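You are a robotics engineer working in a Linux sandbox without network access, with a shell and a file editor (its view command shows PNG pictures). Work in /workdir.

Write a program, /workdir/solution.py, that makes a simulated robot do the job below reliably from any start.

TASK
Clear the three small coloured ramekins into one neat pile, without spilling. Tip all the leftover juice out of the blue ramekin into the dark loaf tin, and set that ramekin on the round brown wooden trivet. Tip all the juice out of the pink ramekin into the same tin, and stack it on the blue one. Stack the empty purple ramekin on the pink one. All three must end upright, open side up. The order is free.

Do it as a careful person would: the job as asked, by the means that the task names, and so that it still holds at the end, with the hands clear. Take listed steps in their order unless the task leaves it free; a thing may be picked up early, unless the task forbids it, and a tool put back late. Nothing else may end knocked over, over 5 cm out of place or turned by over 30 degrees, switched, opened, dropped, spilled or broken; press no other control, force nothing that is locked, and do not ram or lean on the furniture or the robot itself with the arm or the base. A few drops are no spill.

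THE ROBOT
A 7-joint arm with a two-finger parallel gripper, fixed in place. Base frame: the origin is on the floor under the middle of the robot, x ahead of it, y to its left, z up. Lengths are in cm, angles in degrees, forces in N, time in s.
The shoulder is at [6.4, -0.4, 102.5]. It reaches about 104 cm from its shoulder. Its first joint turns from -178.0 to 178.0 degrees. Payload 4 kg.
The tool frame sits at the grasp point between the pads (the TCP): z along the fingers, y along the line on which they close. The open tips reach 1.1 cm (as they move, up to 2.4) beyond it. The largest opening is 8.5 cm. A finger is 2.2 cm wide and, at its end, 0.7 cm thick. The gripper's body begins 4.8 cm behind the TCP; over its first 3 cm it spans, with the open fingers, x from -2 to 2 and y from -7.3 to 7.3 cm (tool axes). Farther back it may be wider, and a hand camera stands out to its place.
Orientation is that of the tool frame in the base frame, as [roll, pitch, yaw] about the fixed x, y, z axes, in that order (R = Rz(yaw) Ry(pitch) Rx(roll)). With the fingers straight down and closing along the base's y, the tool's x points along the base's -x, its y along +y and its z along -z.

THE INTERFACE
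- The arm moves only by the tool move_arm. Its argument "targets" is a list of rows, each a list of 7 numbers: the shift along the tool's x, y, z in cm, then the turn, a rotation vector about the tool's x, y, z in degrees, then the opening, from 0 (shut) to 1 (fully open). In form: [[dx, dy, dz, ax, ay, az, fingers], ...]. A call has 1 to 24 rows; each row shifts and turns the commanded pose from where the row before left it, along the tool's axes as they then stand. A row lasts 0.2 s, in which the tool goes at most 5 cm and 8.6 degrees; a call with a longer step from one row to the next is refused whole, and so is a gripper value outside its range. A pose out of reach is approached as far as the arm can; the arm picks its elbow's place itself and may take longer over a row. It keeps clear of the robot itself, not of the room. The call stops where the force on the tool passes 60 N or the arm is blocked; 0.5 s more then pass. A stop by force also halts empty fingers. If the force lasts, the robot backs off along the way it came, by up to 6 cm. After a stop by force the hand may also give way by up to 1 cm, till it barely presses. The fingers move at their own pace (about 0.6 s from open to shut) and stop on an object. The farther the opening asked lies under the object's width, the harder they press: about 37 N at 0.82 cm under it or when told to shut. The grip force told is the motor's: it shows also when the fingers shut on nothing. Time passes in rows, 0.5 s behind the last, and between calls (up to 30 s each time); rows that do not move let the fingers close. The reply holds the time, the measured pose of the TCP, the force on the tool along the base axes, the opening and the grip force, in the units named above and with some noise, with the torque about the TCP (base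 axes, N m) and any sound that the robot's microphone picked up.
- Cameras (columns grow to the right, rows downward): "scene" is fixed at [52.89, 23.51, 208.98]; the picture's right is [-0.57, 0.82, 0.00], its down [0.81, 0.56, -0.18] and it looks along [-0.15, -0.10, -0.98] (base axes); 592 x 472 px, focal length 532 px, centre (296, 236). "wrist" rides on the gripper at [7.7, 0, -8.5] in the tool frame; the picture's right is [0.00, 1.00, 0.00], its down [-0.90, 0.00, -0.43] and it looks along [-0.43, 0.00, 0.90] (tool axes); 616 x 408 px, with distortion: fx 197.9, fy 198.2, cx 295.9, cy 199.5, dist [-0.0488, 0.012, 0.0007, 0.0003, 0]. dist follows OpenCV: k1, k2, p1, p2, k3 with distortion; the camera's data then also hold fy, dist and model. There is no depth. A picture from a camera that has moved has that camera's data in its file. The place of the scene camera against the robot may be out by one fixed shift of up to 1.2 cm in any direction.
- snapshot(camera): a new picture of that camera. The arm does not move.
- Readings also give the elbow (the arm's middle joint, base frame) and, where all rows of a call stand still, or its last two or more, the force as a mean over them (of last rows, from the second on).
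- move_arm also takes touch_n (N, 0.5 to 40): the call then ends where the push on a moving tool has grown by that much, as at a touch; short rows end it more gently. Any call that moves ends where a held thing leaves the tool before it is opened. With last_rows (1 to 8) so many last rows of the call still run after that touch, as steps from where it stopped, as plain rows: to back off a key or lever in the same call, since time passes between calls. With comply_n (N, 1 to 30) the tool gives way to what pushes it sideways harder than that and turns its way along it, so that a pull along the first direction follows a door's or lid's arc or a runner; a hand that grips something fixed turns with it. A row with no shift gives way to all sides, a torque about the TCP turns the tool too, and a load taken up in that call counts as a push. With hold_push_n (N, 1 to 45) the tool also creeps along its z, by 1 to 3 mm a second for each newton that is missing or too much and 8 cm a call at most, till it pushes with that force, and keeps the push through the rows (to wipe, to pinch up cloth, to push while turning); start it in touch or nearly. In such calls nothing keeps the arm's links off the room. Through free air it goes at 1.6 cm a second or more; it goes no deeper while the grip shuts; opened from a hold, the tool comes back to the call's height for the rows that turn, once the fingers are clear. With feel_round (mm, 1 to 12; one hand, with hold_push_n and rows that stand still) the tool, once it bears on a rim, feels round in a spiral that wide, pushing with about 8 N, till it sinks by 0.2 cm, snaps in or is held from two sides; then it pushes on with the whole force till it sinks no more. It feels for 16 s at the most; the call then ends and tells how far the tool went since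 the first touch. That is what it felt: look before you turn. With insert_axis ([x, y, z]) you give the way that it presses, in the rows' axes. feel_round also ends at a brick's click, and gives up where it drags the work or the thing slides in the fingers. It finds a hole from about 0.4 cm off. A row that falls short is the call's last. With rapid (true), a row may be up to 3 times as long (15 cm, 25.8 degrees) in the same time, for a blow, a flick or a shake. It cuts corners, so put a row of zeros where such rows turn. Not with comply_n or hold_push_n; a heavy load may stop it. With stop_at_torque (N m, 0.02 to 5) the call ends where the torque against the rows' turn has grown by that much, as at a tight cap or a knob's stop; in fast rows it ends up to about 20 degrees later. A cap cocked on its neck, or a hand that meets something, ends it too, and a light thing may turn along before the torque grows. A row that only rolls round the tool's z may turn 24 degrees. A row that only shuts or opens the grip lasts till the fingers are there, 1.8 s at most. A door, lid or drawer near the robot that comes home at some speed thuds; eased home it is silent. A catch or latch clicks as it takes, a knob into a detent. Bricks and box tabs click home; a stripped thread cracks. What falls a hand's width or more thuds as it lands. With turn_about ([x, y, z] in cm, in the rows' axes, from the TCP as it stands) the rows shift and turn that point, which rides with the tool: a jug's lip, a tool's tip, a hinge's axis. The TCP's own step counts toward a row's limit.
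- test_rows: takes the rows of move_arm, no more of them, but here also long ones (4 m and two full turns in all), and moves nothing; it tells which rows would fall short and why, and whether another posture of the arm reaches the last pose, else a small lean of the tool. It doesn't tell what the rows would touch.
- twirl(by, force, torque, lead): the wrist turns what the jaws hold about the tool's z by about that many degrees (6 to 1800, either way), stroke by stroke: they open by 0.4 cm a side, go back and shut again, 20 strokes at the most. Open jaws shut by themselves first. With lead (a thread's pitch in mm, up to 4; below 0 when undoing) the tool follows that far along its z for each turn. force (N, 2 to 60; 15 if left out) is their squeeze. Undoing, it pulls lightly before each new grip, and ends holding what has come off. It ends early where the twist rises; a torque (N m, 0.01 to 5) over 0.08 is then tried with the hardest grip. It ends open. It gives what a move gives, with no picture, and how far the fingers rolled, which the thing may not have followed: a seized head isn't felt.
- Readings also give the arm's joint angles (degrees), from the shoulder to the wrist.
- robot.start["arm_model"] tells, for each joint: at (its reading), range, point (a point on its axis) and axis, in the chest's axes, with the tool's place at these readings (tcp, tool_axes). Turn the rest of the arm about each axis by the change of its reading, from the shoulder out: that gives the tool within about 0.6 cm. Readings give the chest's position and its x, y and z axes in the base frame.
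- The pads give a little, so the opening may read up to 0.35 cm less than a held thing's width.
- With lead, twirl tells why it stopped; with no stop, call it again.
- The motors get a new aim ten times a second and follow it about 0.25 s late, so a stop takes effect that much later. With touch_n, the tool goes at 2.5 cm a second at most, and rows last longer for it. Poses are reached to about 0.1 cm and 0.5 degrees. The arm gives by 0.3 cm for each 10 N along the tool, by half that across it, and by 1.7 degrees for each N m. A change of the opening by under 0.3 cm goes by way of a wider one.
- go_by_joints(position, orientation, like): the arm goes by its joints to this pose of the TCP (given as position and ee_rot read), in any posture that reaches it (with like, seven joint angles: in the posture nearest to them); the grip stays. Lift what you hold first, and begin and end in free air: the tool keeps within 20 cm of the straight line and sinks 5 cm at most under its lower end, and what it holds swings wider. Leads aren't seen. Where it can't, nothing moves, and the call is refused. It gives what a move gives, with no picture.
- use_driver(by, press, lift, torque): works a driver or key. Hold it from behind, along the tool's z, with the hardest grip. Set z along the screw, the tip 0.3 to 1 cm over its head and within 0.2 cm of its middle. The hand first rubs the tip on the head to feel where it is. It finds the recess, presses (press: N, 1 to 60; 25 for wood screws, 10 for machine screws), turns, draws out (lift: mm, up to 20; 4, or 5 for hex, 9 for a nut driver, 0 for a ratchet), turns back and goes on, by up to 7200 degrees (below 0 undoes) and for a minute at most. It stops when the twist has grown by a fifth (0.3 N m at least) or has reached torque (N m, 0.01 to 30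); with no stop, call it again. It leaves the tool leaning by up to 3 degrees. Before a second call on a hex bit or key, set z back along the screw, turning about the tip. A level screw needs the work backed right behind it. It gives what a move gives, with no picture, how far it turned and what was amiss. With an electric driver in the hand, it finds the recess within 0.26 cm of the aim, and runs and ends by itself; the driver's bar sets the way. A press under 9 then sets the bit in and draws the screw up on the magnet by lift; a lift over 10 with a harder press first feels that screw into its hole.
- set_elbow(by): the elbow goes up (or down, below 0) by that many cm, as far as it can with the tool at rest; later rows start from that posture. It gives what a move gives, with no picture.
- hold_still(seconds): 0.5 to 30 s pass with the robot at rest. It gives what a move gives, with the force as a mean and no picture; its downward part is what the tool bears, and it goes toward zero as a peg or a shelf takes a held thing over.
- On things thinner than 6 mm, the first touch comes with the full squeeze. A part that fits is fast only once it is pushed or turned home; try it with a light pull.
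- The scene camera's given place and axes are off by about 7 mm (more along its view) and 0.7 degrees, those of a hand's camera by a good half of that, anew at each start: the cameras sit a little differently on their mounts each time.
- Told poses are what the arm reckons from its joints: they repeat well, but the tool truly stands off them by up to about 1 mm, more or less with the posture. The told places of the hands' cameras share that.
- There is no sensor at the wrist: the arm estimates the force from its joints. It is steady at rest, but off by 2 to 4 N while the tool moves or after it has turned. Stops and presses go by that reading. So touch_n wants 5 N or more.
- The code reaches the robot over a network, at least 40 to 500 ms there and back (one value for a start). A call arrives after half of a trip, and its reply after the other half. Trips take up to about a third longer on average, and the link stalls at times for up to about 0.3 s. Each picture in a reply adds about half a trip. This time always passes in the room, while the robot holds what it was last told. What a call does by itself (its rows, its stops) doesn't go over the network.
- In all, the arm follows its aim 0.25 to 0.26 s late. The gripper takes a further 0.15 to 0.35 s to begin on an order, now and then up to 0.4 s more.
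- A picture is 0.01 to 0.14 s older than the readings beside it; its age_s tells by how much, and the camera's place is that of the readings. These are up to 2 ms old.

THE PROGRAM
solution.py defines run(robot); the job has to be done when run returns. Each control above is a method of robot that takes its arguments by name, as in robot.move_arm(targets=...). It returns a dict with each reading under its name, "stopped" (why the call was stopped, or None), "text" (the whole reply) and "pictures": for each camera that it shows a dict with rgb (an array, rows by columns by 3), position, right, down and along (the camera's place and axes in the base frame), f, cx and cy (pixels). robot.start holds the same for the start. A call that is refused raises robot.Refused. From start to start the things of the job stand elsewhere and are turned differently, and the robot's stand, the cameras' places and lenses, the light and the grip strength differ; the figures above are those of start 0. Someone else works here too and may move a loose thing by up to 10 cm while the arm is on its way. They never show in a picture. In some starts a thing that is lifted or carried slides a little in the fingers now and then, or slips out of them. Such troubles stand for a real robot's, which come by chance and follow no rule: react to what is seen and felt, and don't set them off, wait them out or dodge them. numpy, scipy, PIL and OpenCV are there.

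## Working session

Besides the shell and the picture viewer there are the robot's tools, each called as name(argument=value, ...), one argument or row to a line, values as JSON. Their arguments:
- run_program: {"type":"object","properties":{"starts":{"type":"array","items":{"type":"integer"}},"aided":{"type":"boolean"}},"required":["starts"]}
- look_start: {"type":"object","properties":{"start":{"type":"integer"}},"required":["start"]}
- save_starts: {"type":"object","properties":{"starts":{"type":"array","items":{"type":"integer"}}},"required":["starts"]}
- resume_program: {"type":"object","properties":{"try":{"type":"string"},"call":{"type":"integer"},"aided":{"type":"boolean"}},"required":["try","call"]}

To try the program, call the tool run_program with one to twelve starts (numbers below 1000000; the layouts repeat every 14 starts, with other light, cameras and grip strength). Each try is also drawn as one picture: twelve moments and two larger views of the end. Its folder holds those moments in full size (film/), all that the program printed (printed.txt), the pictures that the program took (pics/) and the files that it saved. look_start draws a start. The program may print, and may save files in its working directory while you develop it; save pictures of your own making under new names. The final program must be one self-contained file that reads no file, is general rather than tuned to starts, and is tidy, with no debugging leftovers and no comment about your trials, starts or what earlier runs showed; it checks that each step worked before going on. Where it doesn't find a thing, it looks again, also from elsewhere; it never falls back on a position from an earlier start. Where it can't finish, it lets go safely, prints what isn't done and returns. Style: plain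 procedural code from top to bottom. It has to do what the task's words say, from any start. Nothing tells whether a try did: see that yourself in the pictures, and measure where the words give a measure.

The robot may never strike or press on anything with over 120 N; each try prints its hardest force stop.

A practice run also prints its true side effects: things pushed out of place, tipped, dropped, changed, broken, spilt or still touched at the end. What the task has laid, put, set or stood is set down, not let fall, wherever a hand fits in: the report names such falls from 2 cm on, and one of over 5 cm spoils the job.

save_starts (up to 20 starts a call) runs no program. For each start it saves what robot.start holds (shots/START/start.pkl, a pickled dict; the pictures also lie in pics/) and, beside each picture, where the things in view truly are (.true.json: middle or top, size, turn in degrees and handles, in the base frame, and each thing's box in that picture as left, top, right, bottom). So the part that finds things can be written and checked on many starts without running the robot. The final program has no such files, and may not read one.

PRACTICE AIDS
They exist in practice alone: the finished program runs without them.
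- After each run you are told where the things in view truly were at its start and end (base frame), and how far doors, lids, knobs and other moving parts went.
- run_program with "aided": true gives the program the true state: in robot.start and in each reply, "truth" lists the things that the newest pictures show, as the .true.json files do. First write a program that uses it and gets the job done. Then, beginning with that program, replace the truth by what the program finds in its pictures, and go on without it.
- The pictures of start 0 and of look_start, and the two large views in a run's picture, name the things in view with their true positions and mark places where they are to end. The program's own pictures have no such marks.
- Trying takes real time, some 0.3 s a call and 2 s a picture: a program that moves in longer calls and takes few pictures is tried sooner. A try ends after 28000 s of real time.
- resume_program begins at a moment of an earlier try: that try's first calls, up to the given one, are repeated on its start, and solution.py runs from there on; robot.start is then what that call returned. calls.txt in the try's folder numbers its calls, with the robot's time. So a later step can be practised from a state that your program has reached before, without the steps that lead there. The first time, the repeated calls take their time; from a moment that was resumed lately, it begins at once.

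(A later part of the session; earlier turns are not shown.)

View /workdir/runs/008_start50/film.png

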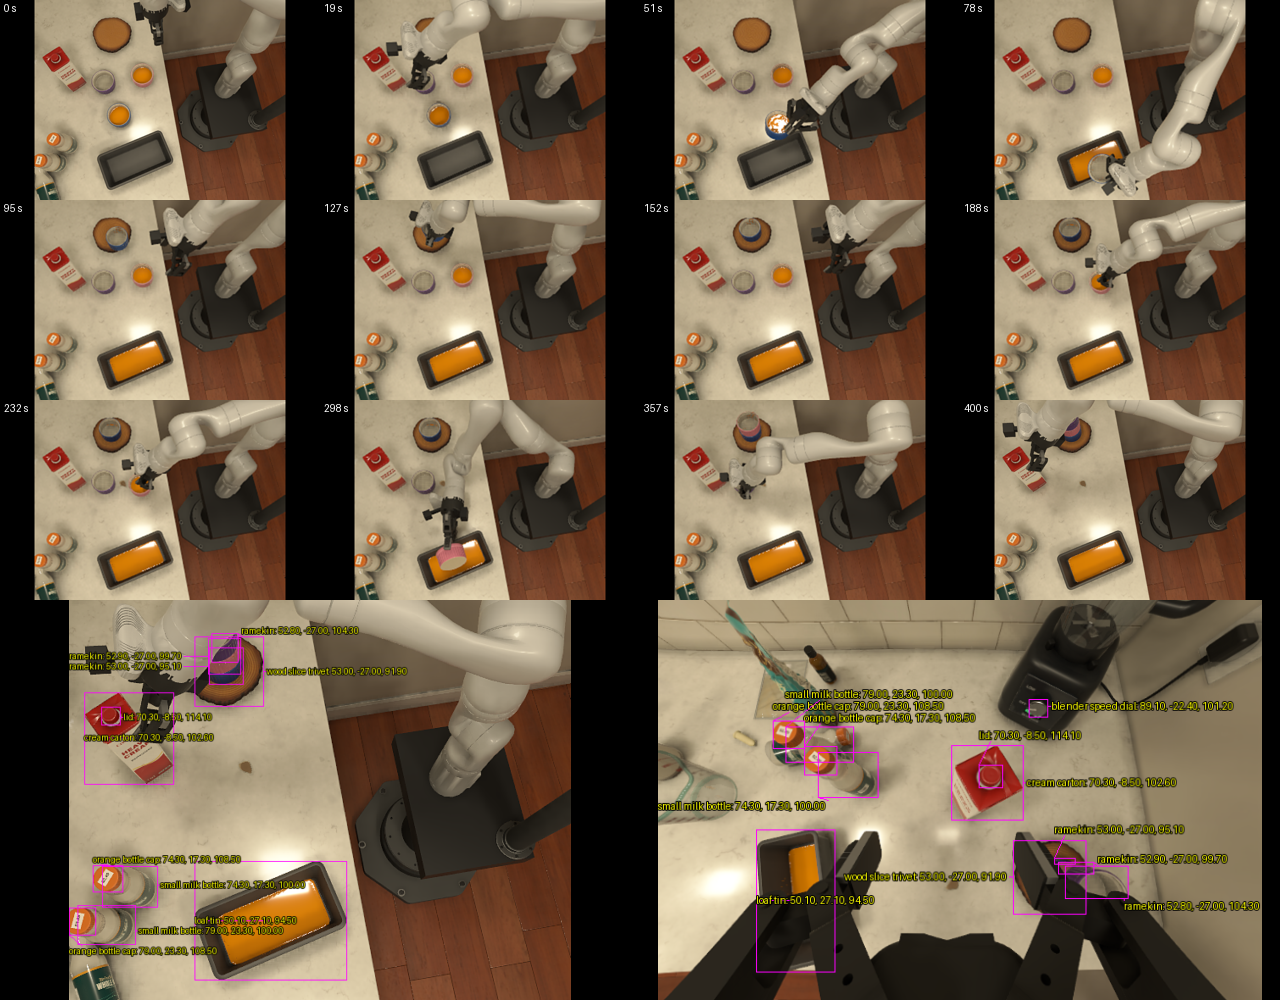

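```bash
cd /workdir && ls && ls dev runs | head -100 && wc -l dev/p*.py dev/dbg.py && cat dev/p1_head.py dev/p2_see.py
```

```text
dev
pics
runs
shots
solution.py
start0
dev:
ba.pkl
ba.py
base.py
build.py
dbg.py
e1.py
e2.py
e3.py
fc.py
kin.py
lg.py
maps.py
mont.py
p1_head.py
p2_see.py
p3_move.py
p4_job.py
per0.py
rp.py
st.py
t1.py
t2.py
t3.py
t4.py
t5.py
tp.py

runs:
002_start5
003_start5
004_start5
005_start14
005_start15
005_start16
005_start17
005_start18
005_start19
005_start20
006_start21
006_start28
007_start28
007_start29
007_start30
007_start31
007_start32
007_start34
007_start37
007_start39
007_start41
008_start45
008_start47
008_start48
008_start49
008_start50
008_start51
008_start52
008_start53
008_start54
008_start55
008_start56
008_start62
  127 dev/p1_head.py
  274 dev/p2_see.py
  165 dev/p3_move.py
  286 dev/p4_job.py
   48 dev/per0.py
   38 dev/dbg.py
  938 total
"""Empty the blue and the pink ramekin into the loaf tin and pile all three on the trivet.

A ramekin is wider than the gripper, so it is pinched by its rim, with the hand leaning back.
Lengths are in cm and angles in degrees. A pose is a pair (position, rotation matrix).
A ramekin's own frame sits in the middle of its rim, with z out of the opening.
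"""
from types import SimpleNamespace

import cv2
import numpy as np
from scipy import ndimage
from scipy.optimize import least_squares
from scipy.spatial.transform import Rotation

UP = np.array([0.0, 0.0, 1.0])
ORDER = ("blue", "pink", "purple")                  # the pile, from the bottom up
HUES = {"blue": (78, 165), "pink": (-15, 31), "purple": (31, 78)}

COUNTER = 91.0
WORK_AREA = ((26, 90), (-58, 58))
CUP_HEIGHT, CUP_RADIUS, CUP_FOOT = 4.6, 4.5, 4.1
GLAZE_RADIUS = 4.28                                 # where the colour meets the white inside
WALL_RADIUS, WALL_FLARE = 4.15, 4.0                 # the wall where it is pinched
TIN_HALF, TIN_FOOT_HALF, TIN_HEIGHT = (12.4, 6.4), (11.9, 6.1), 7.0
TRIVET_RADIUS, TRIVET_HEIGHT = 7.8, 1.8

# How far a ramekin's x, y, z and its tilts about x and y may well differ from a guess.
STANDING, LOOSE = (2, 2, 0.05, 0.2, 0.2), (2, 2, 2, 15, 15)

SHOULDER = np.array([6.0, 0.0, 102.5])
UPPER_ARM, FOREARM, WRIST_TO_TCP = 42.0, 31.4, 31.0
LEAN = 25.0                                         # the hand camera then looks straight down
AJAR = 0.3                                          # the opening that fits over a ramekin's wall
CARRY_HEIGHT = COUNTER + TIN_HEIGHT + CUP_HEIGHT + 2.4   # of the rim
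POUR_ANGLE = 110.0
ROOM_CORNER, ROOM_SIZE = np.array([0.0, -80.0, COUNTER]), (115, 161, 70)

# Balls (x, y, z, radius) in the tool frame that cover the hand, its wrist and its camera.
HAND = np.array([(x, side * y, z, radius) for side in (-1, 1) for x, y, z, radius in (
    (0, 1.6, 1.4, 1.2), (0, 1.7, -1, 1.4), (0, 3, -3.5, 1.9), (0, 4.6, -6, 1.9), (0, 5.2, -8, 1.9),
    (-4.4, 1, -11.3, 2.4), (5.5, 3.2, -16.7, 2.2))] + [
    (0, 0, -7.5, 3.4), (0, 0, -11, 4.2), (0, 0, -15, 4.5), (0, 0, -20, 4.5), (0, 0, -25, 4.8), (0, 0, -31, 5.5),
    (8.2, 0, -11.3, 2.3), (5, 0, -12.5, 1.5), (5.5, 0, -16.7, 2.2)])


class Setback(Exception):
    """A step did not work; the text says how."""


# ---------------------------------------------------------------- geometry

def turn(axis, angle):
    return Rotation.from_rotvec(np.radians(angle) * np.asarray(axis, float)).as_matrix()


def angle_between(rot_a, rot_b):
    return np.degrees(Rotation.from_matrix(rot_a.T @ rot_b).magnitude())


def compose(outer, inner):
    return outer[0] + outer[1] @ inner[0], outer[1] @ inner[1]


def inverse(pose):
    return -pose[1].T @ pose[0], pose[1].T


def shifted(pose, by):
    return pose[0] + by, pose[1]


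def upright(rim, yaw=0.0):
    return np.array(rim, float), turn(UP, yaw)


def line(start, end, shares):
    """The poses at these shares of the way from one pose to another."""
    whole = Rotation.from_matrix(start[1].T @ end[1]).as_rotvec()
    rots = start[1] @ Rotation.from_rotvec(np.outer(shares, whole)).as_matrix()
    return list(zip(start[0] + np.outer(shares, end[0] - start[0]), rots))


def apart(a, b):
    """The distance between two points as seen from above."""
    return np.hypot(a[0] - b[0], a[1] - b[1])


def tilt(cup):
    return np.degrees(np.arccos(min(cup[1][2, 2], 1)))


def foot(cup):
    return cup[0] - CUP_HEIGHT * cup[1][:, 2]


def azimuth(point):
    return np.degrees(np.arctan2(point[1] - SHOULDER[1], point[0] - SHOULDER[0]))


def circle(radius, z=0.0, count=32):
    a = np.linspace(0, 2 * np.pi, count, endpoint=False)
    return np.c_[radius * np.cos(a), radius * np.sin(a), np.full(count, z)]


def rectangle(half, grow, z):
    """Points along the straight sides of a rectangle whose sides are moved out by grow."""
    long = [(x, s * (half[1] + grow), z) for s in (-1, 1) for x in np.linspace(-0.85, 0.85, 12) * half[0]]
    short = [(s * (half[0] + grow), y, z) for s in (-1, 1) for y in np.linspace(-0.7, 0.7, 7) * half[1]]
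    return np.array(long + short)


def cup_outline(cup):
    return cup[0] + np.r_[circle(CUP_RADIUS, 0, 16), circle(CUP_FOOT, -CUP_HEIGHT, 16)] @ cup[1].T


def grid(*axes):
    return np.stack(np.meshgrid(*axes, indexing="ij"), -1).reshape(-1, len(axes))


def placed(points, spots):
    """The points of a thing, for each of its spots (x, y, yaw)."""
    spots = np.asarray(spots, np.float32).reshape(-1, 1, 3)
    cos, sin = np.cos(np.radians(spots[..., 2])), np.sin(np.radians(spots[..., 2]))
    x, y, z = np.asarray(points, np.float32).T
    return np.stack([spots[..., 0] + cos * x - sin * y, spots[..., 1] + sin * x + cos * y, 0 * cos + z], -1)


# ---------------------------------------------------------------- pictures

def make_view(picture):
    """A picture without distortion, scaled so that the counter is white, with its camera."""
    lens = np.array([[picture["f"], 0, picture["cx"]], [0, picture.get("fy", picture["f"]), picture["cy"]], [0, 0, 1]])
    rgb = cv2.undistort(picture["rgb"], lens, np.array(picture.get("dist", np.zeros(5)))).astype(np.float32)
    pixels = rgb[::4, ::4].reshape(-1, 3)
    pale = pixels[(pixels.min(1) > 0.55 * pixels.max(1)) & (pixels.max(1) < 250)]
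    rgb /= np.median(pale[pale[:, 1] >= np.median(pale[:, 1])], 0)
    logs = np.log(cv2.GaussianBlur(rgb, (0, 0), 0.6) + 0.2)
    axes = Rotation.from_matrix([picture["right"], picture["down"], picture["along"]]).as_matrix()
    return SimpleNamespace(rgb=rgb, redness=logs[..., 0] - logs[..., 1], blueness=logs[..., 2] - logs[..., 1],
                           free=np.ones(rgb.shape[:2], np.float32), lens=lens, axes=axes,
                           place=np.array(picture["position"], float))


def project(view, points):
    q = (points - view.place.astype(points.dtype)) @ (view.lens @ view.axes).T.astype(points.dtype)
    return q[..., :2] / np.maximum(q[..., 2:], 0.5)


def unproject(view, pixels, point, normal):
    """Where the rays of the pixels meet a plane."""
    rays = np.c_[pixels, np.ones(len(pixels))] @ np.linalg.inv(view.lens).T @ view.axes
    return view.place + rays * (((point - view.place) @ normal) / (rays @ normal))[:, None]


def sample(image, pixels):
    """The image at these pixels, 0 outside."""
    flat = pixels.reshape(-1, 2).astype(np.float32)
    rows = np.resize(flat, (len(flat) // 1024 + 1, 1024, 2))
    return cv2.remap(image, rows, None, cv2.INTER_LINEAR).ravel()[:len(flat)].reshape(pixels.shape[:-1])


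def hide(view, points):
    """Mark what lies behind the hull of these points as not seen."""
    cv2.fillConvexPoly(view.free, cv2.convexHull(np.round(project(view, points)).astype(np.int32)), 0)


def hide_hand(view, tool, opening):
    half, tip = opening / 2, 2.6 - 1.3 * (opening / 8.5) ** 2
    for side in (-1, 1):
        pad = grid([-1.3, 1.3], [half - 0.2, half + 1.0], [tip, tip - 3.9])
        links = np.r_[grid([-1.9, 1.9], [half - 0.3, half + 2.1], [tip - 4.4]),
                      grid([-2, 2], [0, 0.2 * half + 6.2], [-6.4, -7.5])]
        for part in (pad, links):
            hide(view, tool[0] + part * (1, side, 1) @ tool[1].T)


def camera_shift(views, tool, opening):
    """How far the hand camera sits off its told place, in its own axes, from the open fingertips."""
    backlit = np.clip(np.max([view.rgb.mean(2) for view in views], 0), 0.4, 0.75)

    def tips(gap):
        ends = [(0.89 + gap, s * (opening / 2 + y), 1.1) for s in (-1, 1) for y in np.linspace(0.15, 0.55, 5)]
        pads = [(x, s * (opening / 2 - gap), 1.1) for s in (-1, 1) for x in np.linspace(-0.9, 0.7, 5)]
        return tool[0] + np.array(ends + pads) @ tool[1].T

    best = np.zeros(3)
    for span, count in ((1.4, 36), (0.12, 13)):
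        shifts = best + grid(*[np.linspace(-span, span, count)] * 3)
        outside, inside = (sample(backlit, project(views[-1], tips(gap) - shifts[:, None])) for gap in (0.06, -0.06))
        scores = (outside - inside).mean(1)
        best = shifts[scores.argmax()]
    return views[-1].axes @ best if scores.max() > 0.12 else None


def tint(view, colour):
    return np.maximum(view.blueness + (-view.redness if colour == "blue" else view.redness), 0)


# ---------------------------------------------------------------- finding things

def outline_scores(views, images, spots, high, low, full):
    """For each spot, the share of a thing's outline that shows.

    high and low are lists of point sets, on the brighter and on the darker side of the outline.
    A difference of full between the two sides counts as a whole match.
    """
    matched, seen = np.zeros(len(spots)), np.zeros(len(spots))
    points = [placed(each, spots) for each in high + low]
    for view, image in zip(views, images):
        pixels = [project(view, each) for each in points]
        values = [sample(image, each) for each in pixels]
        free = np.min([sample(view.free, each) for each in pixels], 0)
        step = np.max(values[:len(high)], 0) - np.max(values[len(high):], 0)
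        matched += (np.clip(step / full, -0.3, 1) * free).mean(1)
        seen += free.mean(1)
    return matched / np.maximum(seen, 0.35 * len(views) ** 0.65)


def best_spots(score, area, step, yaws=(0,), count=1):
    """The best few spots (x, y, yaw) that lie apart, each with its score."""
    spots = grid(np.arange(*area[0], step), np.arange(*area[1], step), yaws)
    scores = np.concatenate([score(part) for part in np.array_split(spots, len(spots) // 10000 + 1)])
    fine = np.linspace(-step, step, 9)
    nudges = grid(fine, fine, np.arange(-7, 8) if len(yaws) > 1 else [0])
    found = []
    for _ in range(count):
        near = spots[scores.argmax()] + nudges
        near_scores = score(near)
        found.append((near[near_scores.argmax()], near_scores.max()))
        scores[np.linalg.norm(spots[:, :2] - found[-1][0][:2], axis=1) < 3] = -1
    return sorted(found, key=lambda item: -item[1])


def around(spot, reach):
    return (spot[0] - reach, spot[0] + reach), (spot[1] - reach, spot[1] + reach)


def find_tin(views, area=WORK_AREA):
    """The tin's (x, y, yaw), or None."""
    images = [np.minimum(view.rgb[..., 0], 3 * view.rgb[..., 2]) for view in views]   # juice counts as dark

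    def scorer(gap):
        outside, inside = ([rectangle(TIN_HALF, grow, COUNTER + TIN_HEIGHT), rectangle(TIN_FOOT_HALF, grow, COUNTER)]
                           for grow in (gap, -gap))
        return lambda spots: outline_scores(views, images, spots, outside, inside, 0.22 + 0.12 * gap)

    rough = best_spots(scorer(2.0), area, 2.0, np.arange(0, 180, 10), 4)
    spot, score = max((best_spots(scorer(0.5), around(spot, 2), 0.5, spot[2] + np.arange(-9, 10, 3))[0]
                       for spot, _ in rough), key=lambda item: item[1])
    DBG('tin', spot, score, np.array([r[1] for r in rough]))
    return spot if score > 0.52 else None


def find_trivet(views, area=WORK_AREA):
    """The middle of the trivet's top, or None."""
    images = [view.rgb[..., 2].copy() for view in views]
    top = COUNTER + TRIVET_HEIGHT
    outside = [circle(TRIVET_RADIUS + 0.7, top), circle(TRIVET_RADIUS + 0.7, COUNTER)]
    inside = [circle(TRIVET_RADIUS - 0.7, top)]
    for spot, score in best_spots(lambda spots: outline_scores(views, images, spots, outside, inside, 0.5),
                                  area, 0.8, count=3):
        face = placed(circle(TRIVET_RADIUS - 1.2, top), spot)[0]
        wood = [value for view in views for value in
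                sample(view.redness - view.blueness, project(view, face))[sample(view.free, project(view, face)) > 0.9]]
        DBG('trivet', spot[:2], score, np.percentile(wood, 70) if wood else 0)
        if score > 0.55 and wood and np.percentile(wood, 70) > 0.35:
            return np.array([spot[0], spot[1], top])
    return None


def rim_pixels(view, image, cup, search):
    """Where the colour begins along a ramekin's rim, looked for within search pixels of the pose cup."""
    def ring(radius, z):
        return project(view, cup[0] + circle(radius, z, 90) @ cup[1].T)

    pixels = ring(GLAZE_RADIUS, 0)
    along = np.roll(pixels, -1, 0) - np.roll(pixels, 1, 0)
    along /= np.linalg.norm(along, axis=1, keepdims=True)
    out = along[:, ::-1] * (-1, 1)
    # The lens blurs a narrow band of colour, which makes it seem to begin early.
    band = np.max([((ring(radius, z) - pixels) * out).sum(1) for radius, z in
                   ((GLAZE_RADIUS + 0.05, 0), (CUP_RADIUS, -0.2), (CUP_FOOT, -CUP_HEIGHT))], 0)
    early = 1.6 * np.exp(-band / 2.6)
    steps = np.arange(-search - 1, search + 1.01, 0.25)
    lines = pixels[:, None] + out[:, None] * (steps - early[:, None])[..., None]
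    profiles = np.mean([sample(image, lines + k * along[:, None]) for k in (-1, 0, 1)], 0)
    rises, steps = profiles[:, 8:] - profiles[:, :-8], steps[4:-4]
    peaks, strengths = steps[rises.argmax(1)], rises.max(1)
    weights = np.maximum(rises - 0.7 * strengths[:, None], 0) * (np.abs(steps - peaks[:, None]) < 1.6) + 1e-9
    edges = pixels + out * ((weights * steps).sum(1) / weights.sum(1))[:, None]
    free = sample(view.free, pixels) > 0.9
    clear = free & (strengths > max(0.015, 0.2 * np.median(strengths))) & (np.abs(peaks) < search)
    plain = np.clip((band - 1) / 2, 0.1, 1)
    return SimpleNamespace(pixels=edges[clear], weights=plain[clear], expected=plain[free].sum())


def rim_misfit(view, pixels, cup):
    """How many pixels each edge point lies off the rim of a ramekin in that pose."""
    spokes = unproject(view, pixels, cup[0], cup[1][:, 2]) - cup[0]
    lengths = np.linalg.norm(spokes, axis=1)
    on_rim = project(view, cup[0] + spokes * (GLAZE_RADIUS / lengths)[:, None])
    return np.sign(lengths - GLAZE_RADIUS) * np.linalg.norm(on_rim - pixels, axis=1)


def fit_cup(views, colour, guess, slack, searches=(4, 2.5, 2)):
    """The pose of a ramekin near the pose guess, or None."""
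    def pose(change):
        return guess[0] + change[:3], turn(np.r_[change[3:], 0], 1) @ guess[1]

    def misfit(change):
        return np.concatenate([rim_misfit(view, rim.pixels, pose(change)) for view, rim in zip(views, rims)])

    images = [tint(view, colour) for view in views]
    change = np.zeros(5)
    for search in searches:
        rims = [rim_pixels(view, image, pose(change), search) for view, image in zip(views, images)]
        if sum(len(rim.pixels) for rim in rims) < 25:
            return None
        change = least_squares(lambda c: np.r_[0.3 * np.arcsinh(misfit(c) / 0.3), c / slack], change, x_scale=slack).x
    matched = np.concatenate([rim.weights for rim in rims]) @ (np.abs(misfit(change)) < 1.2)
    DBG('fit', colour, pose(change)[0], change, matched / sum(rim.expected for rim in rims), np.median(np.abs(misfit(change))))
    return pose(change) if matched > 0.6 * sum(rim.expected for rim in rims) else None


def glaze_hue(views, cup):
    """The hue of a ramekin's outside, as an angle from red towards blue."""
    glaze = cup[0] + circle(GLAZE_RADIUS + 0.15, -0.15, 60) @ cup[1].T
    red, blue = np.hstack([[sample(image * view.free, project(view, glaze)) for image in (view.redness, view.blueness)]
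                           for view in views])
    weights = np.maximum(blue + 0.4 * red, 0)
    return np.degrees(np.arctan2(weights @ blue, weights @ red))


def find_cup(views, colour, height, area=WORK_AREA, level=True):
    """The pose of the ramekin of that colour whose rim is at that height (only roughly, if not level), or None."""
    images = [tint(view, colour) for view in views]
    band, inside = [circle(GLAZE_RADIUS + 0.1, height)], [circle(GLAZE_RADIUS - 0.9, height)]
    slack, searches = (STANDING, (4, 2.5, 2)) if level else (LOOSE, (7, 6, 4, 3, 2))
    for spot, score in best_spots(lambda spots: outline_scores(views, images, spots, band, inside, 0.06),
                                  area, 0.5, count=4):
        DBG('cand', colour, height, spot[:2], score)
        if score > 0.25:
            cup = fit_cup(views, colour, upright((spot[0], spot[1], height)), slack, searches)
            DBG('hue', glaze_hue(views, cup) if cup else None)
            if cup is not None and HUES[colour][0] < glaze_hue(views, cup) < HUES[colour][1]:
                return cup
    return None


def refind_cup(view, colour, cup, slack=STANDING):
    """The pose of a ramekin that should be within a few cm of the pose cup, from one close view, or None."""
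    band, inside = ([circle(radius) @ cup[1].T + cup[0][2] * UP] for radius in (GLAZE_RADIUS + 0.1, GLAZE_RADIUS - 0.5))
    spot = best_spots(lambda spots: outline_scores([view], [tint(view, colour)], spots, band, inside, 0.1),
                      around(cup[0], 3), 0.2)[0][0]
    return fit_cup([view], colour, (np.array([spot[0], spot[1], cup[0][2]]), cup[1]), slack)


def juice_share(view, cup):
    """The share of a ramekin's floor that is covered with juice."""
    floor = np.vstack([circle(radius, 0.7 - CUP_HEIGHT, int(20 * radius)) for radius in np.arange(0.3, 3.7, 0.3)])
    pixels = project(view, cup[0] + floor @ cup[1].T)
    return np.mean(sample(view.redness - view.blueness, pixels)[sample(view.free, pixels) > 0.9] > 0.7)


def raised_points(views):
    """Points that stand above the counter, by stereo between the first view and the others."""
    first = views[0]
    size = first.free.shape[::-1]
    details = [view.rgb - cv2.GaussianBlur(view.rgb, (0, 0), 4) for view in views]
    details = [np.dstack([cv2.GaussianBlur(detail, (0, 0), 0.8), view.free]) for detail, view in zip(details, views)]
    heights = first.place[2] - 1 / np.linspace(1 / 145, 1 / 14, 90)
    corners = grid([100.0, 500.0], [100.0, 300.0])
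    costs = np.empty((len(heights), *first.free.shape), np.float16)
    for k, height in enumerate(heights):
        plane = unproject(first, corners, height * UP, UP)
        total, count = 0, 0
        for view, detail in zip(views[1:], details[1:]):
            warp = cv2.getPerspectiveTransform(project(view, plane).astype(np.float32), corners.astype(np.float32))
            other = cv2.warpPerspective(detail, warp, size)
            total += other[..., 3] * cv2.transform(cv2.absdiff(other, details[0]), np.array([[1, 1, 1, 0]]))
            count += other[..., 3]
        costs[k] = cv2.blur(np.where(count > 0.9, total / np.maximum(count, 0.9), 0.2), (7, 7))
    best, least = costs.argmin(0), costs.min(0).astype(np.float32)
    for k in range(len(heights)):
        costs[k][np.abs(best - k) < 4] = 9
    sure = (costs.min(0) > 1.6 * least + 0.01) & (cv2.erode(first.free, np.ones((9, 9))) > 0)
    rows, columns = np.nonzero(sure & (heights[best] > COUNTER + 3))
    level = unproject(first, np.c_[columns, rows], (first.place[2] - 1) * UP, UP) - first.place
    return first.place + level * (first.place[2] - heights[best[rows, columns]])[:, None]




def without_specks(points):
    """Those of the points that form lumps of some size."""
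    points = points[((points > ROOM_CORNER) & (points < ROOM_CORNER + ROOM_SIZE)).all(1)]
    cells = tuple(((points - ROOM_CORNER) / 1.5).astype(int).T)
    counts = np.zeros(ROOM_SIZE, int)
    np.add.at(counts, cells, 1)
    lumps = ndimage.label(counts >= 10, np.ones((3, 3, 3)))[0]
    return points[(lumps[cells] > 0) & (np.bincount(lumps.ravel())[lumps[cells]] >= 6)]
```

```bash
cd /workdir && cat dev/p3_move.py dev/dbg.py dev/build.py
```

```text
# ---------------------------------------------------------------- planning

def leaning(lean, roll=0.0):
    """The tool's rotation with the camera ahead and the wrist leaning back."""
    return turn((1, 0, 0), -roll) @ turn((0, 1, 0), -lean) @ np.diag([1.0, -1.0, -1.0])


def pinch(side):
    """The tool's pose in a ramekin's frame when it pinches the left (1) or the right (-1) wall."""
    return np.array([-0.45, side * WALL_RADIUS, 0.5]), leaning(LEAN, side * WALL_FLARE)


def holding(job, cup):
    """The tool's pose that gives the held ramekin this pose."""
    return compose(cup, inverse(job.hold))


def known_things(job):
    """Points along the top edges of the ramekins, the trivet and the tin."""
    parts = [np.zeros((0, 3))] + [rim + circle(CUP_RADIUS - 0.3) @ rot.T for rim, rot in job.cups.values()]
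    if job.trivet is not None:
        parts.append(job.trivet + circle(TRIVET_RADIUS, count=48))
    if job.tin is not None:
        corners = grid([-1, 1], [-1, 1], [1]) * (*TIN_HALF, COUNTER + TIN_HEIGHT)
        parts.append(placed(np.r_[rectangle(TIN_HALF, 0, COUNTER + TIN_HEIGHT), corners], job.tin)[0])
    return np.vstack(parts)


def map_room(job):
    """Work out how far each place above the counter is from the nearest thing."""
    cells = np.round(np.r_[job.clutter, known_things(job)] - ROOM_CORNER).astype(int)
    cells = cells[((cells[:, :2] >= 0) & (cells[:, :2] < ROOM_SIZE[:2])).all(1)]
    tops = np.zeros(ROOM_SIZE[:2])
    np.maximum.at(tops, (cells[:, 0], cells[:, 1]), cells[:, 2])
    job.room = ndimage.distance_transform_edt(np.arange(ROOM_SIZE[2]) > tops[..., None])


def clearance(job, points):
    return ndimage.map_coordinates(job.room, (points - ROOM_CORNER).T, order=1, mode="nearest").T


def awkwardness(job, poses):
    """For each pose of the tool, a cost for coming near to things or to the limits of the arm."""
    places, rots = (np.array(part) for part in zip(*poses))
    balls = HAND if job.hold is None else np.r_[HAND, np.c_[cup_outline(job.hold), np.full(32, -1.0)]]
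    gap = (clearance(job, places[:, None] + balls[:, :3] @ rots.transpose(0, 2, 1)) - balls[:, 3]).min(1)
    wrist = places - WRIST_TO_TCP * rots[:, :, 2] - SHOULDER
    span = np.linalg.norm(wrist, axis=1)
    out = wrist / span[:, None]
    over = (UP - out * out[:, 2:]) / np.sqrt(1 - out[:, 2:] ** 2)
    cos = np.clip((FOREARM ** 2 + span ** 2 - UPPER_ARM ** 2) / (2 * FOREARM * span), -1, 1)[:, None]
    bend = np.degrees(np.arccos(((cos * out - np.sqrt(1 - cos ** 2) * over) * rots[:, :, 2]).sum(1)))
    excess = [3.5 - gap, 3 * (1.5 - gap), span - 68, 3 * (span - 71), 32 - span, (bend - 103) / 3, (20 - bend) / 3]
    return (np.maximum(excess, 0) ** 2).sum(0)


def best_yaw(job, point, widest, poses_at):
    """The yaws round the direction of a point as (cost, yaw), the one with the easiest poses first."""
    return sorted((awkwardness(job, poses_at(azimuth(point) + swing)).mean() + (swing / 50) ** 2, azimuth(point) + swing)
                  for swing in range(-widest, widest + 1, 10))


def route_cost(job, route):
    cost = 0
    for start, end in zip(route, route[1:]):
        length = np.linalg.norm(end[0] - start[0]) + angle_between(start[1], end[1]) / 10
        cost += 1 + length * (0.5 + awkwardness(job, line(start, end, np.linspace(0, 1, int(length / 2) + 2))).mean())
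    return cost


def plan_route(job, start, goal):
    """The easiest way between two poses: straight, or by drawing back and rising at either end."""
    routes = [[start, goal]]
    for rise, first, last in grid([0, 5, 11, 18], [0, 8, 16, 24], [0, 8, 16, 24]):
        height = max(min(start[0][2], goal[0][2]) + rise, CARRY_HEIGHT)
        bends = [shifted(end, (-back, 0, max(height - end[0][2], 0))) for end, back in ((start, first), (goal, last))]
        routes += [[start, *bends, goal], [start, bends[0], goal], [start, bends[1], goal]]
    return min(routes, key=lambda route: route_cost(job, route))


# ---------------------------------------------------------------- moving and looking

def tool_pose(job):
    return np.array(job.reply["position"]), Rotation.from_euler("xyz", job.reply["ee_rot"], degrees=True).as_matrix()


def rows_to(job, poses):
    steps = [compose(inverse(a), b) for a, b in zip([tool_pose(job)] + poses, poses)]
    return [[*shift.tolist(), *Rotation.from_matrix(rot).as_rotvec(degrees=True).tolist(), job.fingers]
            for shift, rot in steps]


def send(job, rows, **options):
    job.reply = job.robot.move_arm(targets=rows, **options)
    DBG('sent', len(rows), options, REPLY(job))
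    if job.hold is not None and job.reply["opening"] < 0.25:
        job.hold = None
        raise Setback(f"the {job.colour} ramekin slipped out of the fingers")


def follow(job, poses, **options):
    """Go through the poses, one a row, and make sure of arriving."""
    for first in range(0, len(poses), 24):
        part = poses[first:first + 24]
        DBG('gap', GAP(job, part))
        send(job, rows_to(job, part), **options)
        place, rot = tool_pose(job)
        if np.linalg.norm(place - part[-1][0]) > 0.8 or angle_between(rot, part[-1][1]) > 3:
            raise Setback(f"the hand did not get where it was sent ({job.reply['stopped'] or 'out of reach'})")


def move(job, goal, step=3.0, **options):
    """Go straight to a pose, easing in and out, at about step cm a row."""
    start = tool_pose(job)
    count = int(max(np.linalg.norm(goal[0] - start[0]) / step, angle_between(start[1], goal[1]) / 5.5)) + 2
    shares = np.arange(1, count + 1) / count
    follow(job, line(start, goal, 0.3 * shares + 0.7 * shares ** 2 * (3 - 2 * shares)), **options)


def travel(job, goal):
    route = plan_route(job, tool_pose(job), goal)
    DBG('route', route_cost(job, route[::len(route) - 1]), route_cost(job, route), np.array([p[0] for p in route]).ravel())
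    for pose in route[1:]:
        move(job, pose)


def lower_to_touch(job, depth):
    """Go down by at most depth; tell whether something was touched."""
    start = tool_pose(job)
    count = min(int(depth / 0.25) + 1, 24)
    send(job, rows_to(job, line(start, shifted(start, -depth * UP), np.arange(1, count + 1) / count)), touch_n=6)
    return job.reply["stopped"] is not None


def set_fingers(job, fingers):
    job.fingers = fingers
    send(job, [[0, 0, 0, 0, 0, 0, fingers]] * 2)


def snapshot(job):
    view = make_view(job.robot.snapshot(camera="wrist")["pictures"]["wrist"])
    view.tool, view.opening = tool_pose(job), job.reply["opening"]
    return view


def calibrated(job, view):
    view.place = view.place + job.camera_shift @ view.axes
    hide_hand(view, view.tool, view.opening)
    return view


def look(job):
    """A view from the hand. A held ramekin is measured anew, since it may have slid, and then masked."""
    view = calibrated(job, snapshot(job))
    if job.hold is not None:
        cup = fit_cup([view], job.colour, compose(view.tool, job.hold), LOOSE, (14, 7, 3, 2))
        if cup is None:
            raise Setback(f"the {job.colour} ramekin is not where it was in the fingers")
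        job.hold = compose(inverse(view.tool), cup)
        job.juice = juice_share(view, cup)
        DBG('held', cup[0] - 2.3 * cup[1][:, 2], compose(pinch(job.side), job.hold)[0], Rotation.from_matrix(compose(pinch(job.side), job.hold)[1]).as_rotvec(degrees=True), 'juice', job.juice)
        hide(view, cup_outline(cup))
    return view


import pickle, time
np.set_printoptions(precision=2, suppress=True, linewidth=220)
_LOG = []
def _fmt(x):
    if isinstance(x, (float, np.floating)): return f"{x:.2f}"
    if isinstance(x, dict): return "{" + ", ".join(f"{k}: {_fmt(v)}" for k, v in x.items()) + "}"
    if isinstance(x, tuple): return "(" + " ".join(_fmt(v) for v in x) + ")"
    return str(x)
def DBG(*a):
    with open("log.txt", "a") as f: f.write(" ".join(_fmt(x) for x in a) + "\n")
def REPLY(job):
    r = job.reply
    return f"t={r['time']} p={r['position']} op={r['opening']} F={r['wrist_force']} q={[round(q) for q in r['joint angles']]} el={round(r['elbow'][2])} {r.get('sound') or ''} {('STOP ' + r['stopped'][:110]) if r['stopped'] else ''}"
def MAP(job):
    _LOG.append(dict(map=job.clutter.astype(np.float16), known=known_things(job)))
    pickle.dump(_LOG, open("log.pkl", "wb"))
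    return ""
class _Robot:
    def __init__(s, job): s.job, s.r, s.n = job, job.robot, 0
    def __getattr__(s, k): return getattr(s.r, k)
    def snapshot(s, **k):
        r = s.r.snapshot(**k)
        pic = dict(r["pictures"][k["camera"]]); pic["rgb"] = cv2.imencode(".png", pic["rgb"])[1]
        with open("pics.pkl", "ab") as f:
            pickle.dump(dict(pic=pic, truth=r.get("truth"), tool=tool_pose(s.job), opening=s.job.reply["opening"], hold=s.job.hold, colour=s.job.colour, shift=s.job.camera_shift), f)
        DBG(f"PIC {s.n}", "" if not r.get("truth") else " ".join(f"{t['name'][:3]}{t.get('centre', t.get('top'))}{t.get('tilt', '')}" for t in r["truth"] if t["name"] in ("ramekin", "loaf tin") or "top" in t and t["top"][2] < 94))
        s.n += 1
        return r
def BEGIN(job):
    job.robot = _Robot(job)
    return "begin"
def GAP(job, poses):
    if job.room is None: return 9.0
    places, rots = (np.array(part) for part in zip(*poses))
    g = clearance(job, places[:, None] + HAND[:, :3] @ rots.transpose(0, 2, 1)) - HAND[:, 3]
    return float(g.min()), int(g.min(0).argmin())
import sys,re
parts=[open(f'/workdir/dev/{p}').read() for p in ('p1_head.py','p2_see.py','p3_move.py','p4_job.py')]
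src=''.join(parts)
if len(sys.argv)>1 and sys.argv[1]=='final':
    src=''.join(l for l in src.splitlines(True) if not l.lstrip().startswith('DBG('))
else:
    src+=open('/workdir/dev/dbg.py').read()
compile(src,'solution.py','exec')
open('/workdir/solution.py','w').write(src)
print(len(src.splitlines()),'lines')
```

```bash
cd /workdir && cat dev/p4_job.py
```

```text
# ---------------------------------------------------------------- the steps of the job

def take_working_posture(job):
    """Bring the arm into a posture with the elbow up and every joint far from its limits."""
    start = tool_pose(job)
    if start[0][2] < COUNTER + 29:
        move(job, shifted(start, (COUNTER + 30 - start[0][2]) * UP))
    job.reply = job.robot.go_by_joints(
        position=[35, 3, COUNTER + 34], like=[5, -20, 0, 85, 0, 90, 0],
        orientation=Rotation.from_matrix(leaning(LEAN)).as_euler("xyz", degrees=True).tolist())
    if job.reply["stopped"]:
        raise Setback(f"the arm did not get into its working posture ({job.reply['stopped']})")
    job.postured = True


def survey_views(job):
    """Three views each from above the near and the far part of the counter, swung aside after a miss."""
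    swing = upright((0, 0, 0), (0, -22, 22, -10, 10)[job.misses % 5])
    job.misses += 1
    groups = []
    for x, lean in ((35, LEAN), (62, LEAN + 10)):
        poses = [compose(swing, (np.array([x + dx, dy, COUNTER + 35]), leaning(lean)))
                 for dx, dy in ((0, 3), (-5, 3), (0, -3))]
        if not groups and job.room is not None:
            travel(job, poses[0])
        job.fingers = 1.0
        groups.append([])
        for pose in poses:
            move(job, pose)
            groups[-1].append(snapshot(job))
    if job.camera_shift is None:
        job.camera_shift = camera_shift(groups[0] + groups[1], tool_pose(job), job.reply["opening"])
        DBG('shift', job.camera_shift)
    job.fingers = AJAR
    if job.camera_shift is None:
        raise Setback("the fingertips do not show against the counter")
    return [[calibrated(job, view) for view in group] for group in groups]


def pile_height(count):
    return COUNTER + TRIVET_HEIGHT + count * CUP_HEIGHT


def find_cups(job, views):
    """Find the ramekin on top of the pile and those that are not on it; return the one to handle next, if any."""
    piled = 0
    for count in (3, 2, 1):
        cup = find_cup(views, ORDER[count - 1], pile_height(count), around(job.trivet, 7))
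        if cup is not None:
            job.cups[ORDER[count - 1]], piled = cup, count
            break
    for colour in ORDER[piled:]:
        cup = find_cup(views, colour, COUNTER + CUP_HEIGHT)
        if cup is not None:
            job.cups[colour] = cup
            job.free_spots.append(foot(cup))
    if job.piled < piled:
        return ORDER[piled - 1]
    if piled == len(ORDER):
        return None
    colour = ORDER[piled]
    for height in np.arange(COUNTER + CUP_HEIGHT + 1, pile_height(3) + 1, 1.5):
        if colour not in job.cups and (cup := find_cup(views, colour, height, level=False)) is not None:
            job.cups[colour] = cup
    return colour


def find_clutter(job, groups):
    """Points on whatever else stands on the counter."""
    points = without_specks(np.vstack([raised_points(group) for group in groups]))
    points = points[points[:, 0] > WORK_AREA[0][0]]
    for known in known_things(job):
        points = points[(apart(points.T, known) > 2.2) | (points[:, 2] > known[2] + 2.5)]
    for rim, _ in job.cups.values():
        points = points[(apart(points.T, rim) > CUP_RADIUS) | (points[:, 2] > rim[2] + 2.5)]
    return points


def survey(job):
    """Look everything over with an empty hand; return the ramekin to handle next, or None when all are piled."""
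    groups = survey_views(job)
    views = groups[0] + groups[1]
    job.tin, job.trivet, job.cups = find_tin(views), find_trivet(views), {}
    colour = find_cups(job, views) if job.trivet is not None else None
    job.clutter = find_clutter(job, groups)
    map_room(job)
    DBG('survey', colour, job.tin, job.trivet, {k: (v[0], tilt(v)) for k, v in job.cups.items()}, MAP(job))
    if job.trivet is None:
        raise Setback("the trivet is not to be seen")
    if colour is not None and colour not in job.cups:
        raise Setback(f"the {colour} ramekin is not to be seen with its open side up")
    if colour in job.full and job.tin is None:
        raise Setback("the tin is not to be seen")
    job.misses = 0
    return colour


def pick_up(job, colour):
    cup = job.cups.pop(colour)
    job.piled = min(job.piled, ORDER.index(colour))
    map_room(job)

    def grip(side, yaw, gap=0.0):
        return compose(compose(cup, upright(gap * UP, yaw)), pinch(side))

    choices = {side: best_yaw(job, cup[0], 80, lambda yaw: [grip(side, yaw, gap) for gap in (0, 3, 6, 9)])[0]
               for side in (1, -1)}
    side = 1 if choices[1][0] < choices[-1][0] + 2 else -1
    yaw = choices[side][1]
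    DBG('grip', colour, side, choices)
    travel(job, grip(side, yaw, 5))
    seen = refind_cup(look(job), colour, cup)
    if seen is None or apart(seen[0], cup[0]) > 1.5:
        raise Setback(f"the {colour} ramekin is no longer where it was")
    cup = seen
    move(job, grip(side, yaw, 3.3))
    move(job, grip(side, yaw), step=0.5, touch_n=10)
    seen = refind_cup(look(job), colour, cup)
    if seen is None or apart(seen[0], cup[0]) > 0.6:
        raise Setback(f"the wall of the {colour} ramekin is not between the fingers")
    set_fingers(job, 0.0)
    if not 0.35 < job.reply["opening"] < 1.3:
        raise Setback(f"the fingers did not close on the wall of the {colour} ramekin")
    job.colour, job.side = colour, side
    job.hold = compose(inverse(tool_pose(job)), compose(cup, upright((0, 0, 0), yaw)))
    move(job, shifted(tool_pose(job), max(CARRY_HEIGHT - cup[0][2], 3) * UP), step=1.5)
    look(job)


def pouring_pose(job, yaw, angle):
    """The tool's pose with the ramekin tipped away from the fingers, its lip over the middle of the tin."""
    rot = turn(UP, yaw) @ turn((job.side, 0, 0), angle)
    height = COUNTER + TIN_HEIGHT + 1.8 + max(CUP_HEIGHT * np.cos(np.radians(angle)), 0.35 * (angle - 97), 0)
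    return holding(job, (np.array([job.tin[0], job.tin[1], height]) + job.side * CUP_RADIUS * rot[:, 1], rot))


def go_over_tin(job):
    """Bring the held ramekin over the tin as it stands now; return the yaw to pour with."""
    for _ in range(4):
        back = turn(UP, azimuth(job.tin)) @ (-9, -7 * job.side, 0)
        travel(job, holding(job, upright(back + (job.tin[0], job.tin[1], CARRY_HEIGHT + 5), azimuth(job.tin))))
        tin = find_tin([look(job)], around(job.tin, 13))
        if tin is None:
            raise Setback("the tin is no longer to be seen")
        job.tin = tin
        map_room(job)

        def sweep(yaw):
            return [pouring_pose(job, yaw, angle) for angle in np.linspace(0, POUR_ANGLE, 9)]

        DBG('pouryaw', np.array(best_yaw(job, tin, 50, sweep)).ravel())
        yaw = next((yaw for _, yaw in best_yaw(job, tin, 50, sweep)
                    if "every row" in job.robot.test_rows(targets=rows_to(job, sweep(yaw)))["text"]), None)
        if yaw is None:
            raise Setback("the arm cannot tip a ramekin over the tin")
        travel(job, pouring_pose(job, yaw, 0))
        again = find_tin([look(job)], around(tin, 13))
        if again is not None and apart(again, tin) < 2:
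            return yaw
    raise Setback("the tin does not show under the ramekin")


def pour(job):
    angles = np.r_[np.arange(0, 30, 5), np.linspace(30, POUR_ANGLE, 30)]
    for _ in range(3):
        yaw = go_over_tin(job)
        follow(job, [pouring_pose(job, yaw, angle) for angle in angles[:18]])
        follow(job, [pouring_pose(job, yaw, angle) for angle in angles[18:]])
        send(job, [[0, 0, 0, 0, 0, 0, job.fingers]] * 12)
        follow(job, [pouring_pose(job, yaw, angle) for angle in np.linspace(POUR_ANGLE, 0, 20)[1:]])
        look(job)
        if job.juice < 0.06:
            job.full.discard(job.colour)
            return
    raise Setback(f"juice stays in the {job.colour} ramekin")


def over(job, support, yaw, gap=0.0, aside=(0, 0, 0)):
    """The tool's pose with the held ramekin upright and its foot gap above the point support."""
    return holding(job, upright(support + (CUP_HEIGHT + gap) * UP + turn(UP, yaw) @ aside, yaw))


def set_down(job, support, yaw):
    """Lower the held ramekin until it bears on the point support, let go and rise."""
    for _ in range(4):
        move(job, over(job, support, yaw, 1.2), step=1.5)
        touched = lower_to_touch(job, 2.4)
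        look(job)
        cup = compose(tool_pose(job), job.hold)
        DBG('foot', touched, foot(cup) - support, tilt(cup))
        if touched and abs(foot(cup)[2] - support[2]) < 0.6 and apart(foot(cup), support) < 0.4 and tilt(cup) < 7:
            job.hold = None
            set_fingers(job, AJAR - 0.04)
            move(job, shifted(tool_pose(job), 5.5 * UP), step=1.0)
            job.cups[job.colour] = cup
            map_room(job)
            return
        move(job, shifted(tool_pose(job), 1.5 * UP), step=1.0)
    raise Setback(f"the {job.colour} ramekin did not come to bear where it should")


def go_over_pile(job):
    """Bring the held ramekin over the pile as it stands now; return the top of the pile and the yaw."""
    level = ORDER.index(job.colour)
    support = job.trivet + level * CUP_HEIGHT * UP
    lookout = (-8.5, -5 * job.side, max(CARRY_HEIGHT - CUP_HEIGHT - support[2], 3))
    for _ in range(5):
        yaw = best_yaw(job, support, 50, lambda yaw: [over(job, support, yaw, 2.5), over(job, support, yaw, 6),
                                                      over(job, support, yaw, 0, lookout)])[0][1]
        travel(job, over(job, support, yaw, 0, lookout))
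        view = look(job)
        top = trivet = find_trivet([view], around(support, 13))
        if level and trivet is not None:
            cup = refind_cup(view, ORDER[level - 1], upright(trivet + level * CUP_HEIGHT * UP))
            top = None if cup is None else cup[0]
        if top is None:
            raise Setback("the pile is no longer to be seen")
        moved = apart(top, support) > 2
        job.trivet, support = trivet, np.array([top[0], top[1], support[2]])
        if level:
            job.cups[ORDER[level - 1]] = upright(support)
        map_room(job)
        if moved:
            continue
        move(job, over(job, support, yaw, 3), step=2.0)
        again = find_trivet([look(job)], around(trivet, 13))
        if again is not None and apart(again, trivet) < 1.5:
            return support, yaw
    raise Setback("the pile does not show under the ramekin")


def stack(job):
    support, yaw = go_over_pile(job)
    set_down(job, support, yaw)
    cup = refind_cup(look(job), job.colour, upright(support + CUP_HEIGHT * UP))
    DBG('stacked', cup[0] - support if cup is not None else None)
    if cup is None or apart(cup[0], support) > 0.6:
        raise Setback(f"the {job.colour} ramekin does not sit squarely on the pile")
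    job.piled = ORDER.index(job.colour) + 1


def let_go(job):
    """Stand a ramekin that is still held on a free spot of the counter, and take the hand clear."""
    if job.hold is not None:
        rim, rot = compose(tool_pose(job), job.hold)
        rim[2] = max(rim[2] + 2, CARRY_HEIGHT)
        move(job, holding(job, upright(rim, np.degrees(np.arctan2(rot[1, 0], rot[0, 0])))), step=1.5)
        spot = max(job.free_spots, key=lambda spot: clearance(job, spot + circle(CUP_RADIUS + 1, 4)).min() - spot[0] / 100)
        yaw = best_yaw(job, spot, 80, lambda yaw: [over(job, spot, yaw, gap) for gap in (2, 5, 9)])[0][1]
        travel(job, over(job, spot, yaw, CARRY_HEIGHT - CUP_HEIGHT - COUNTER))
        move(job, over(job, spot, yaw, 4), step=1.0, touch_n=10)
        lower_to_touch(job, 6)
        job.hold = None
    set_fingers(job, AJAR)
    if tool_pose(job)[0][2] < CARRY_HEIGHT + 6:
        move(job, shifted(tool_pose(job), 5.5 * UP), step=1.0)


def run(robot):
    job = SimpleNamespace(robot=robot, reply=robot.start, fingers=1.0, postured=False, camera_shift=None, misses=0,
                          tin=None, trivet=None, cups={}, free_spots=[], clutter=None, room=None,
                          colour=None, side=1, hold=None, juice=0.0, full={"blue", "pink"}, piled=0)
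    DBG(BEGIN(job))
    for _ in range(14):
        try:
            if not job.postured:
                take_working_posture(job)
            colour = survey(job)
            if colour is None:
                print("Done: the juice is in the tin and the three ramekins are piled on the trivet.")
                return
            pick_up(job, colour)
            if colour in job.full:
                pour(job)
            stack(job)
        except (Setback, robot.Refused) as setback:
            print(f"Setback: {setback}.")
            DBG('SETBACK', str(setback))
            try:
                let_go(job)
            except (Setback, robot.Refused) as another:
                print(f"Setback: {another}.")
    print(f"Not done. Still to empty: {', '.join(sorted(job.full)) or 'none'}; "
          f"still to pile: {', '.join(ORDER[job.piled:]) or 'none'}.")
```

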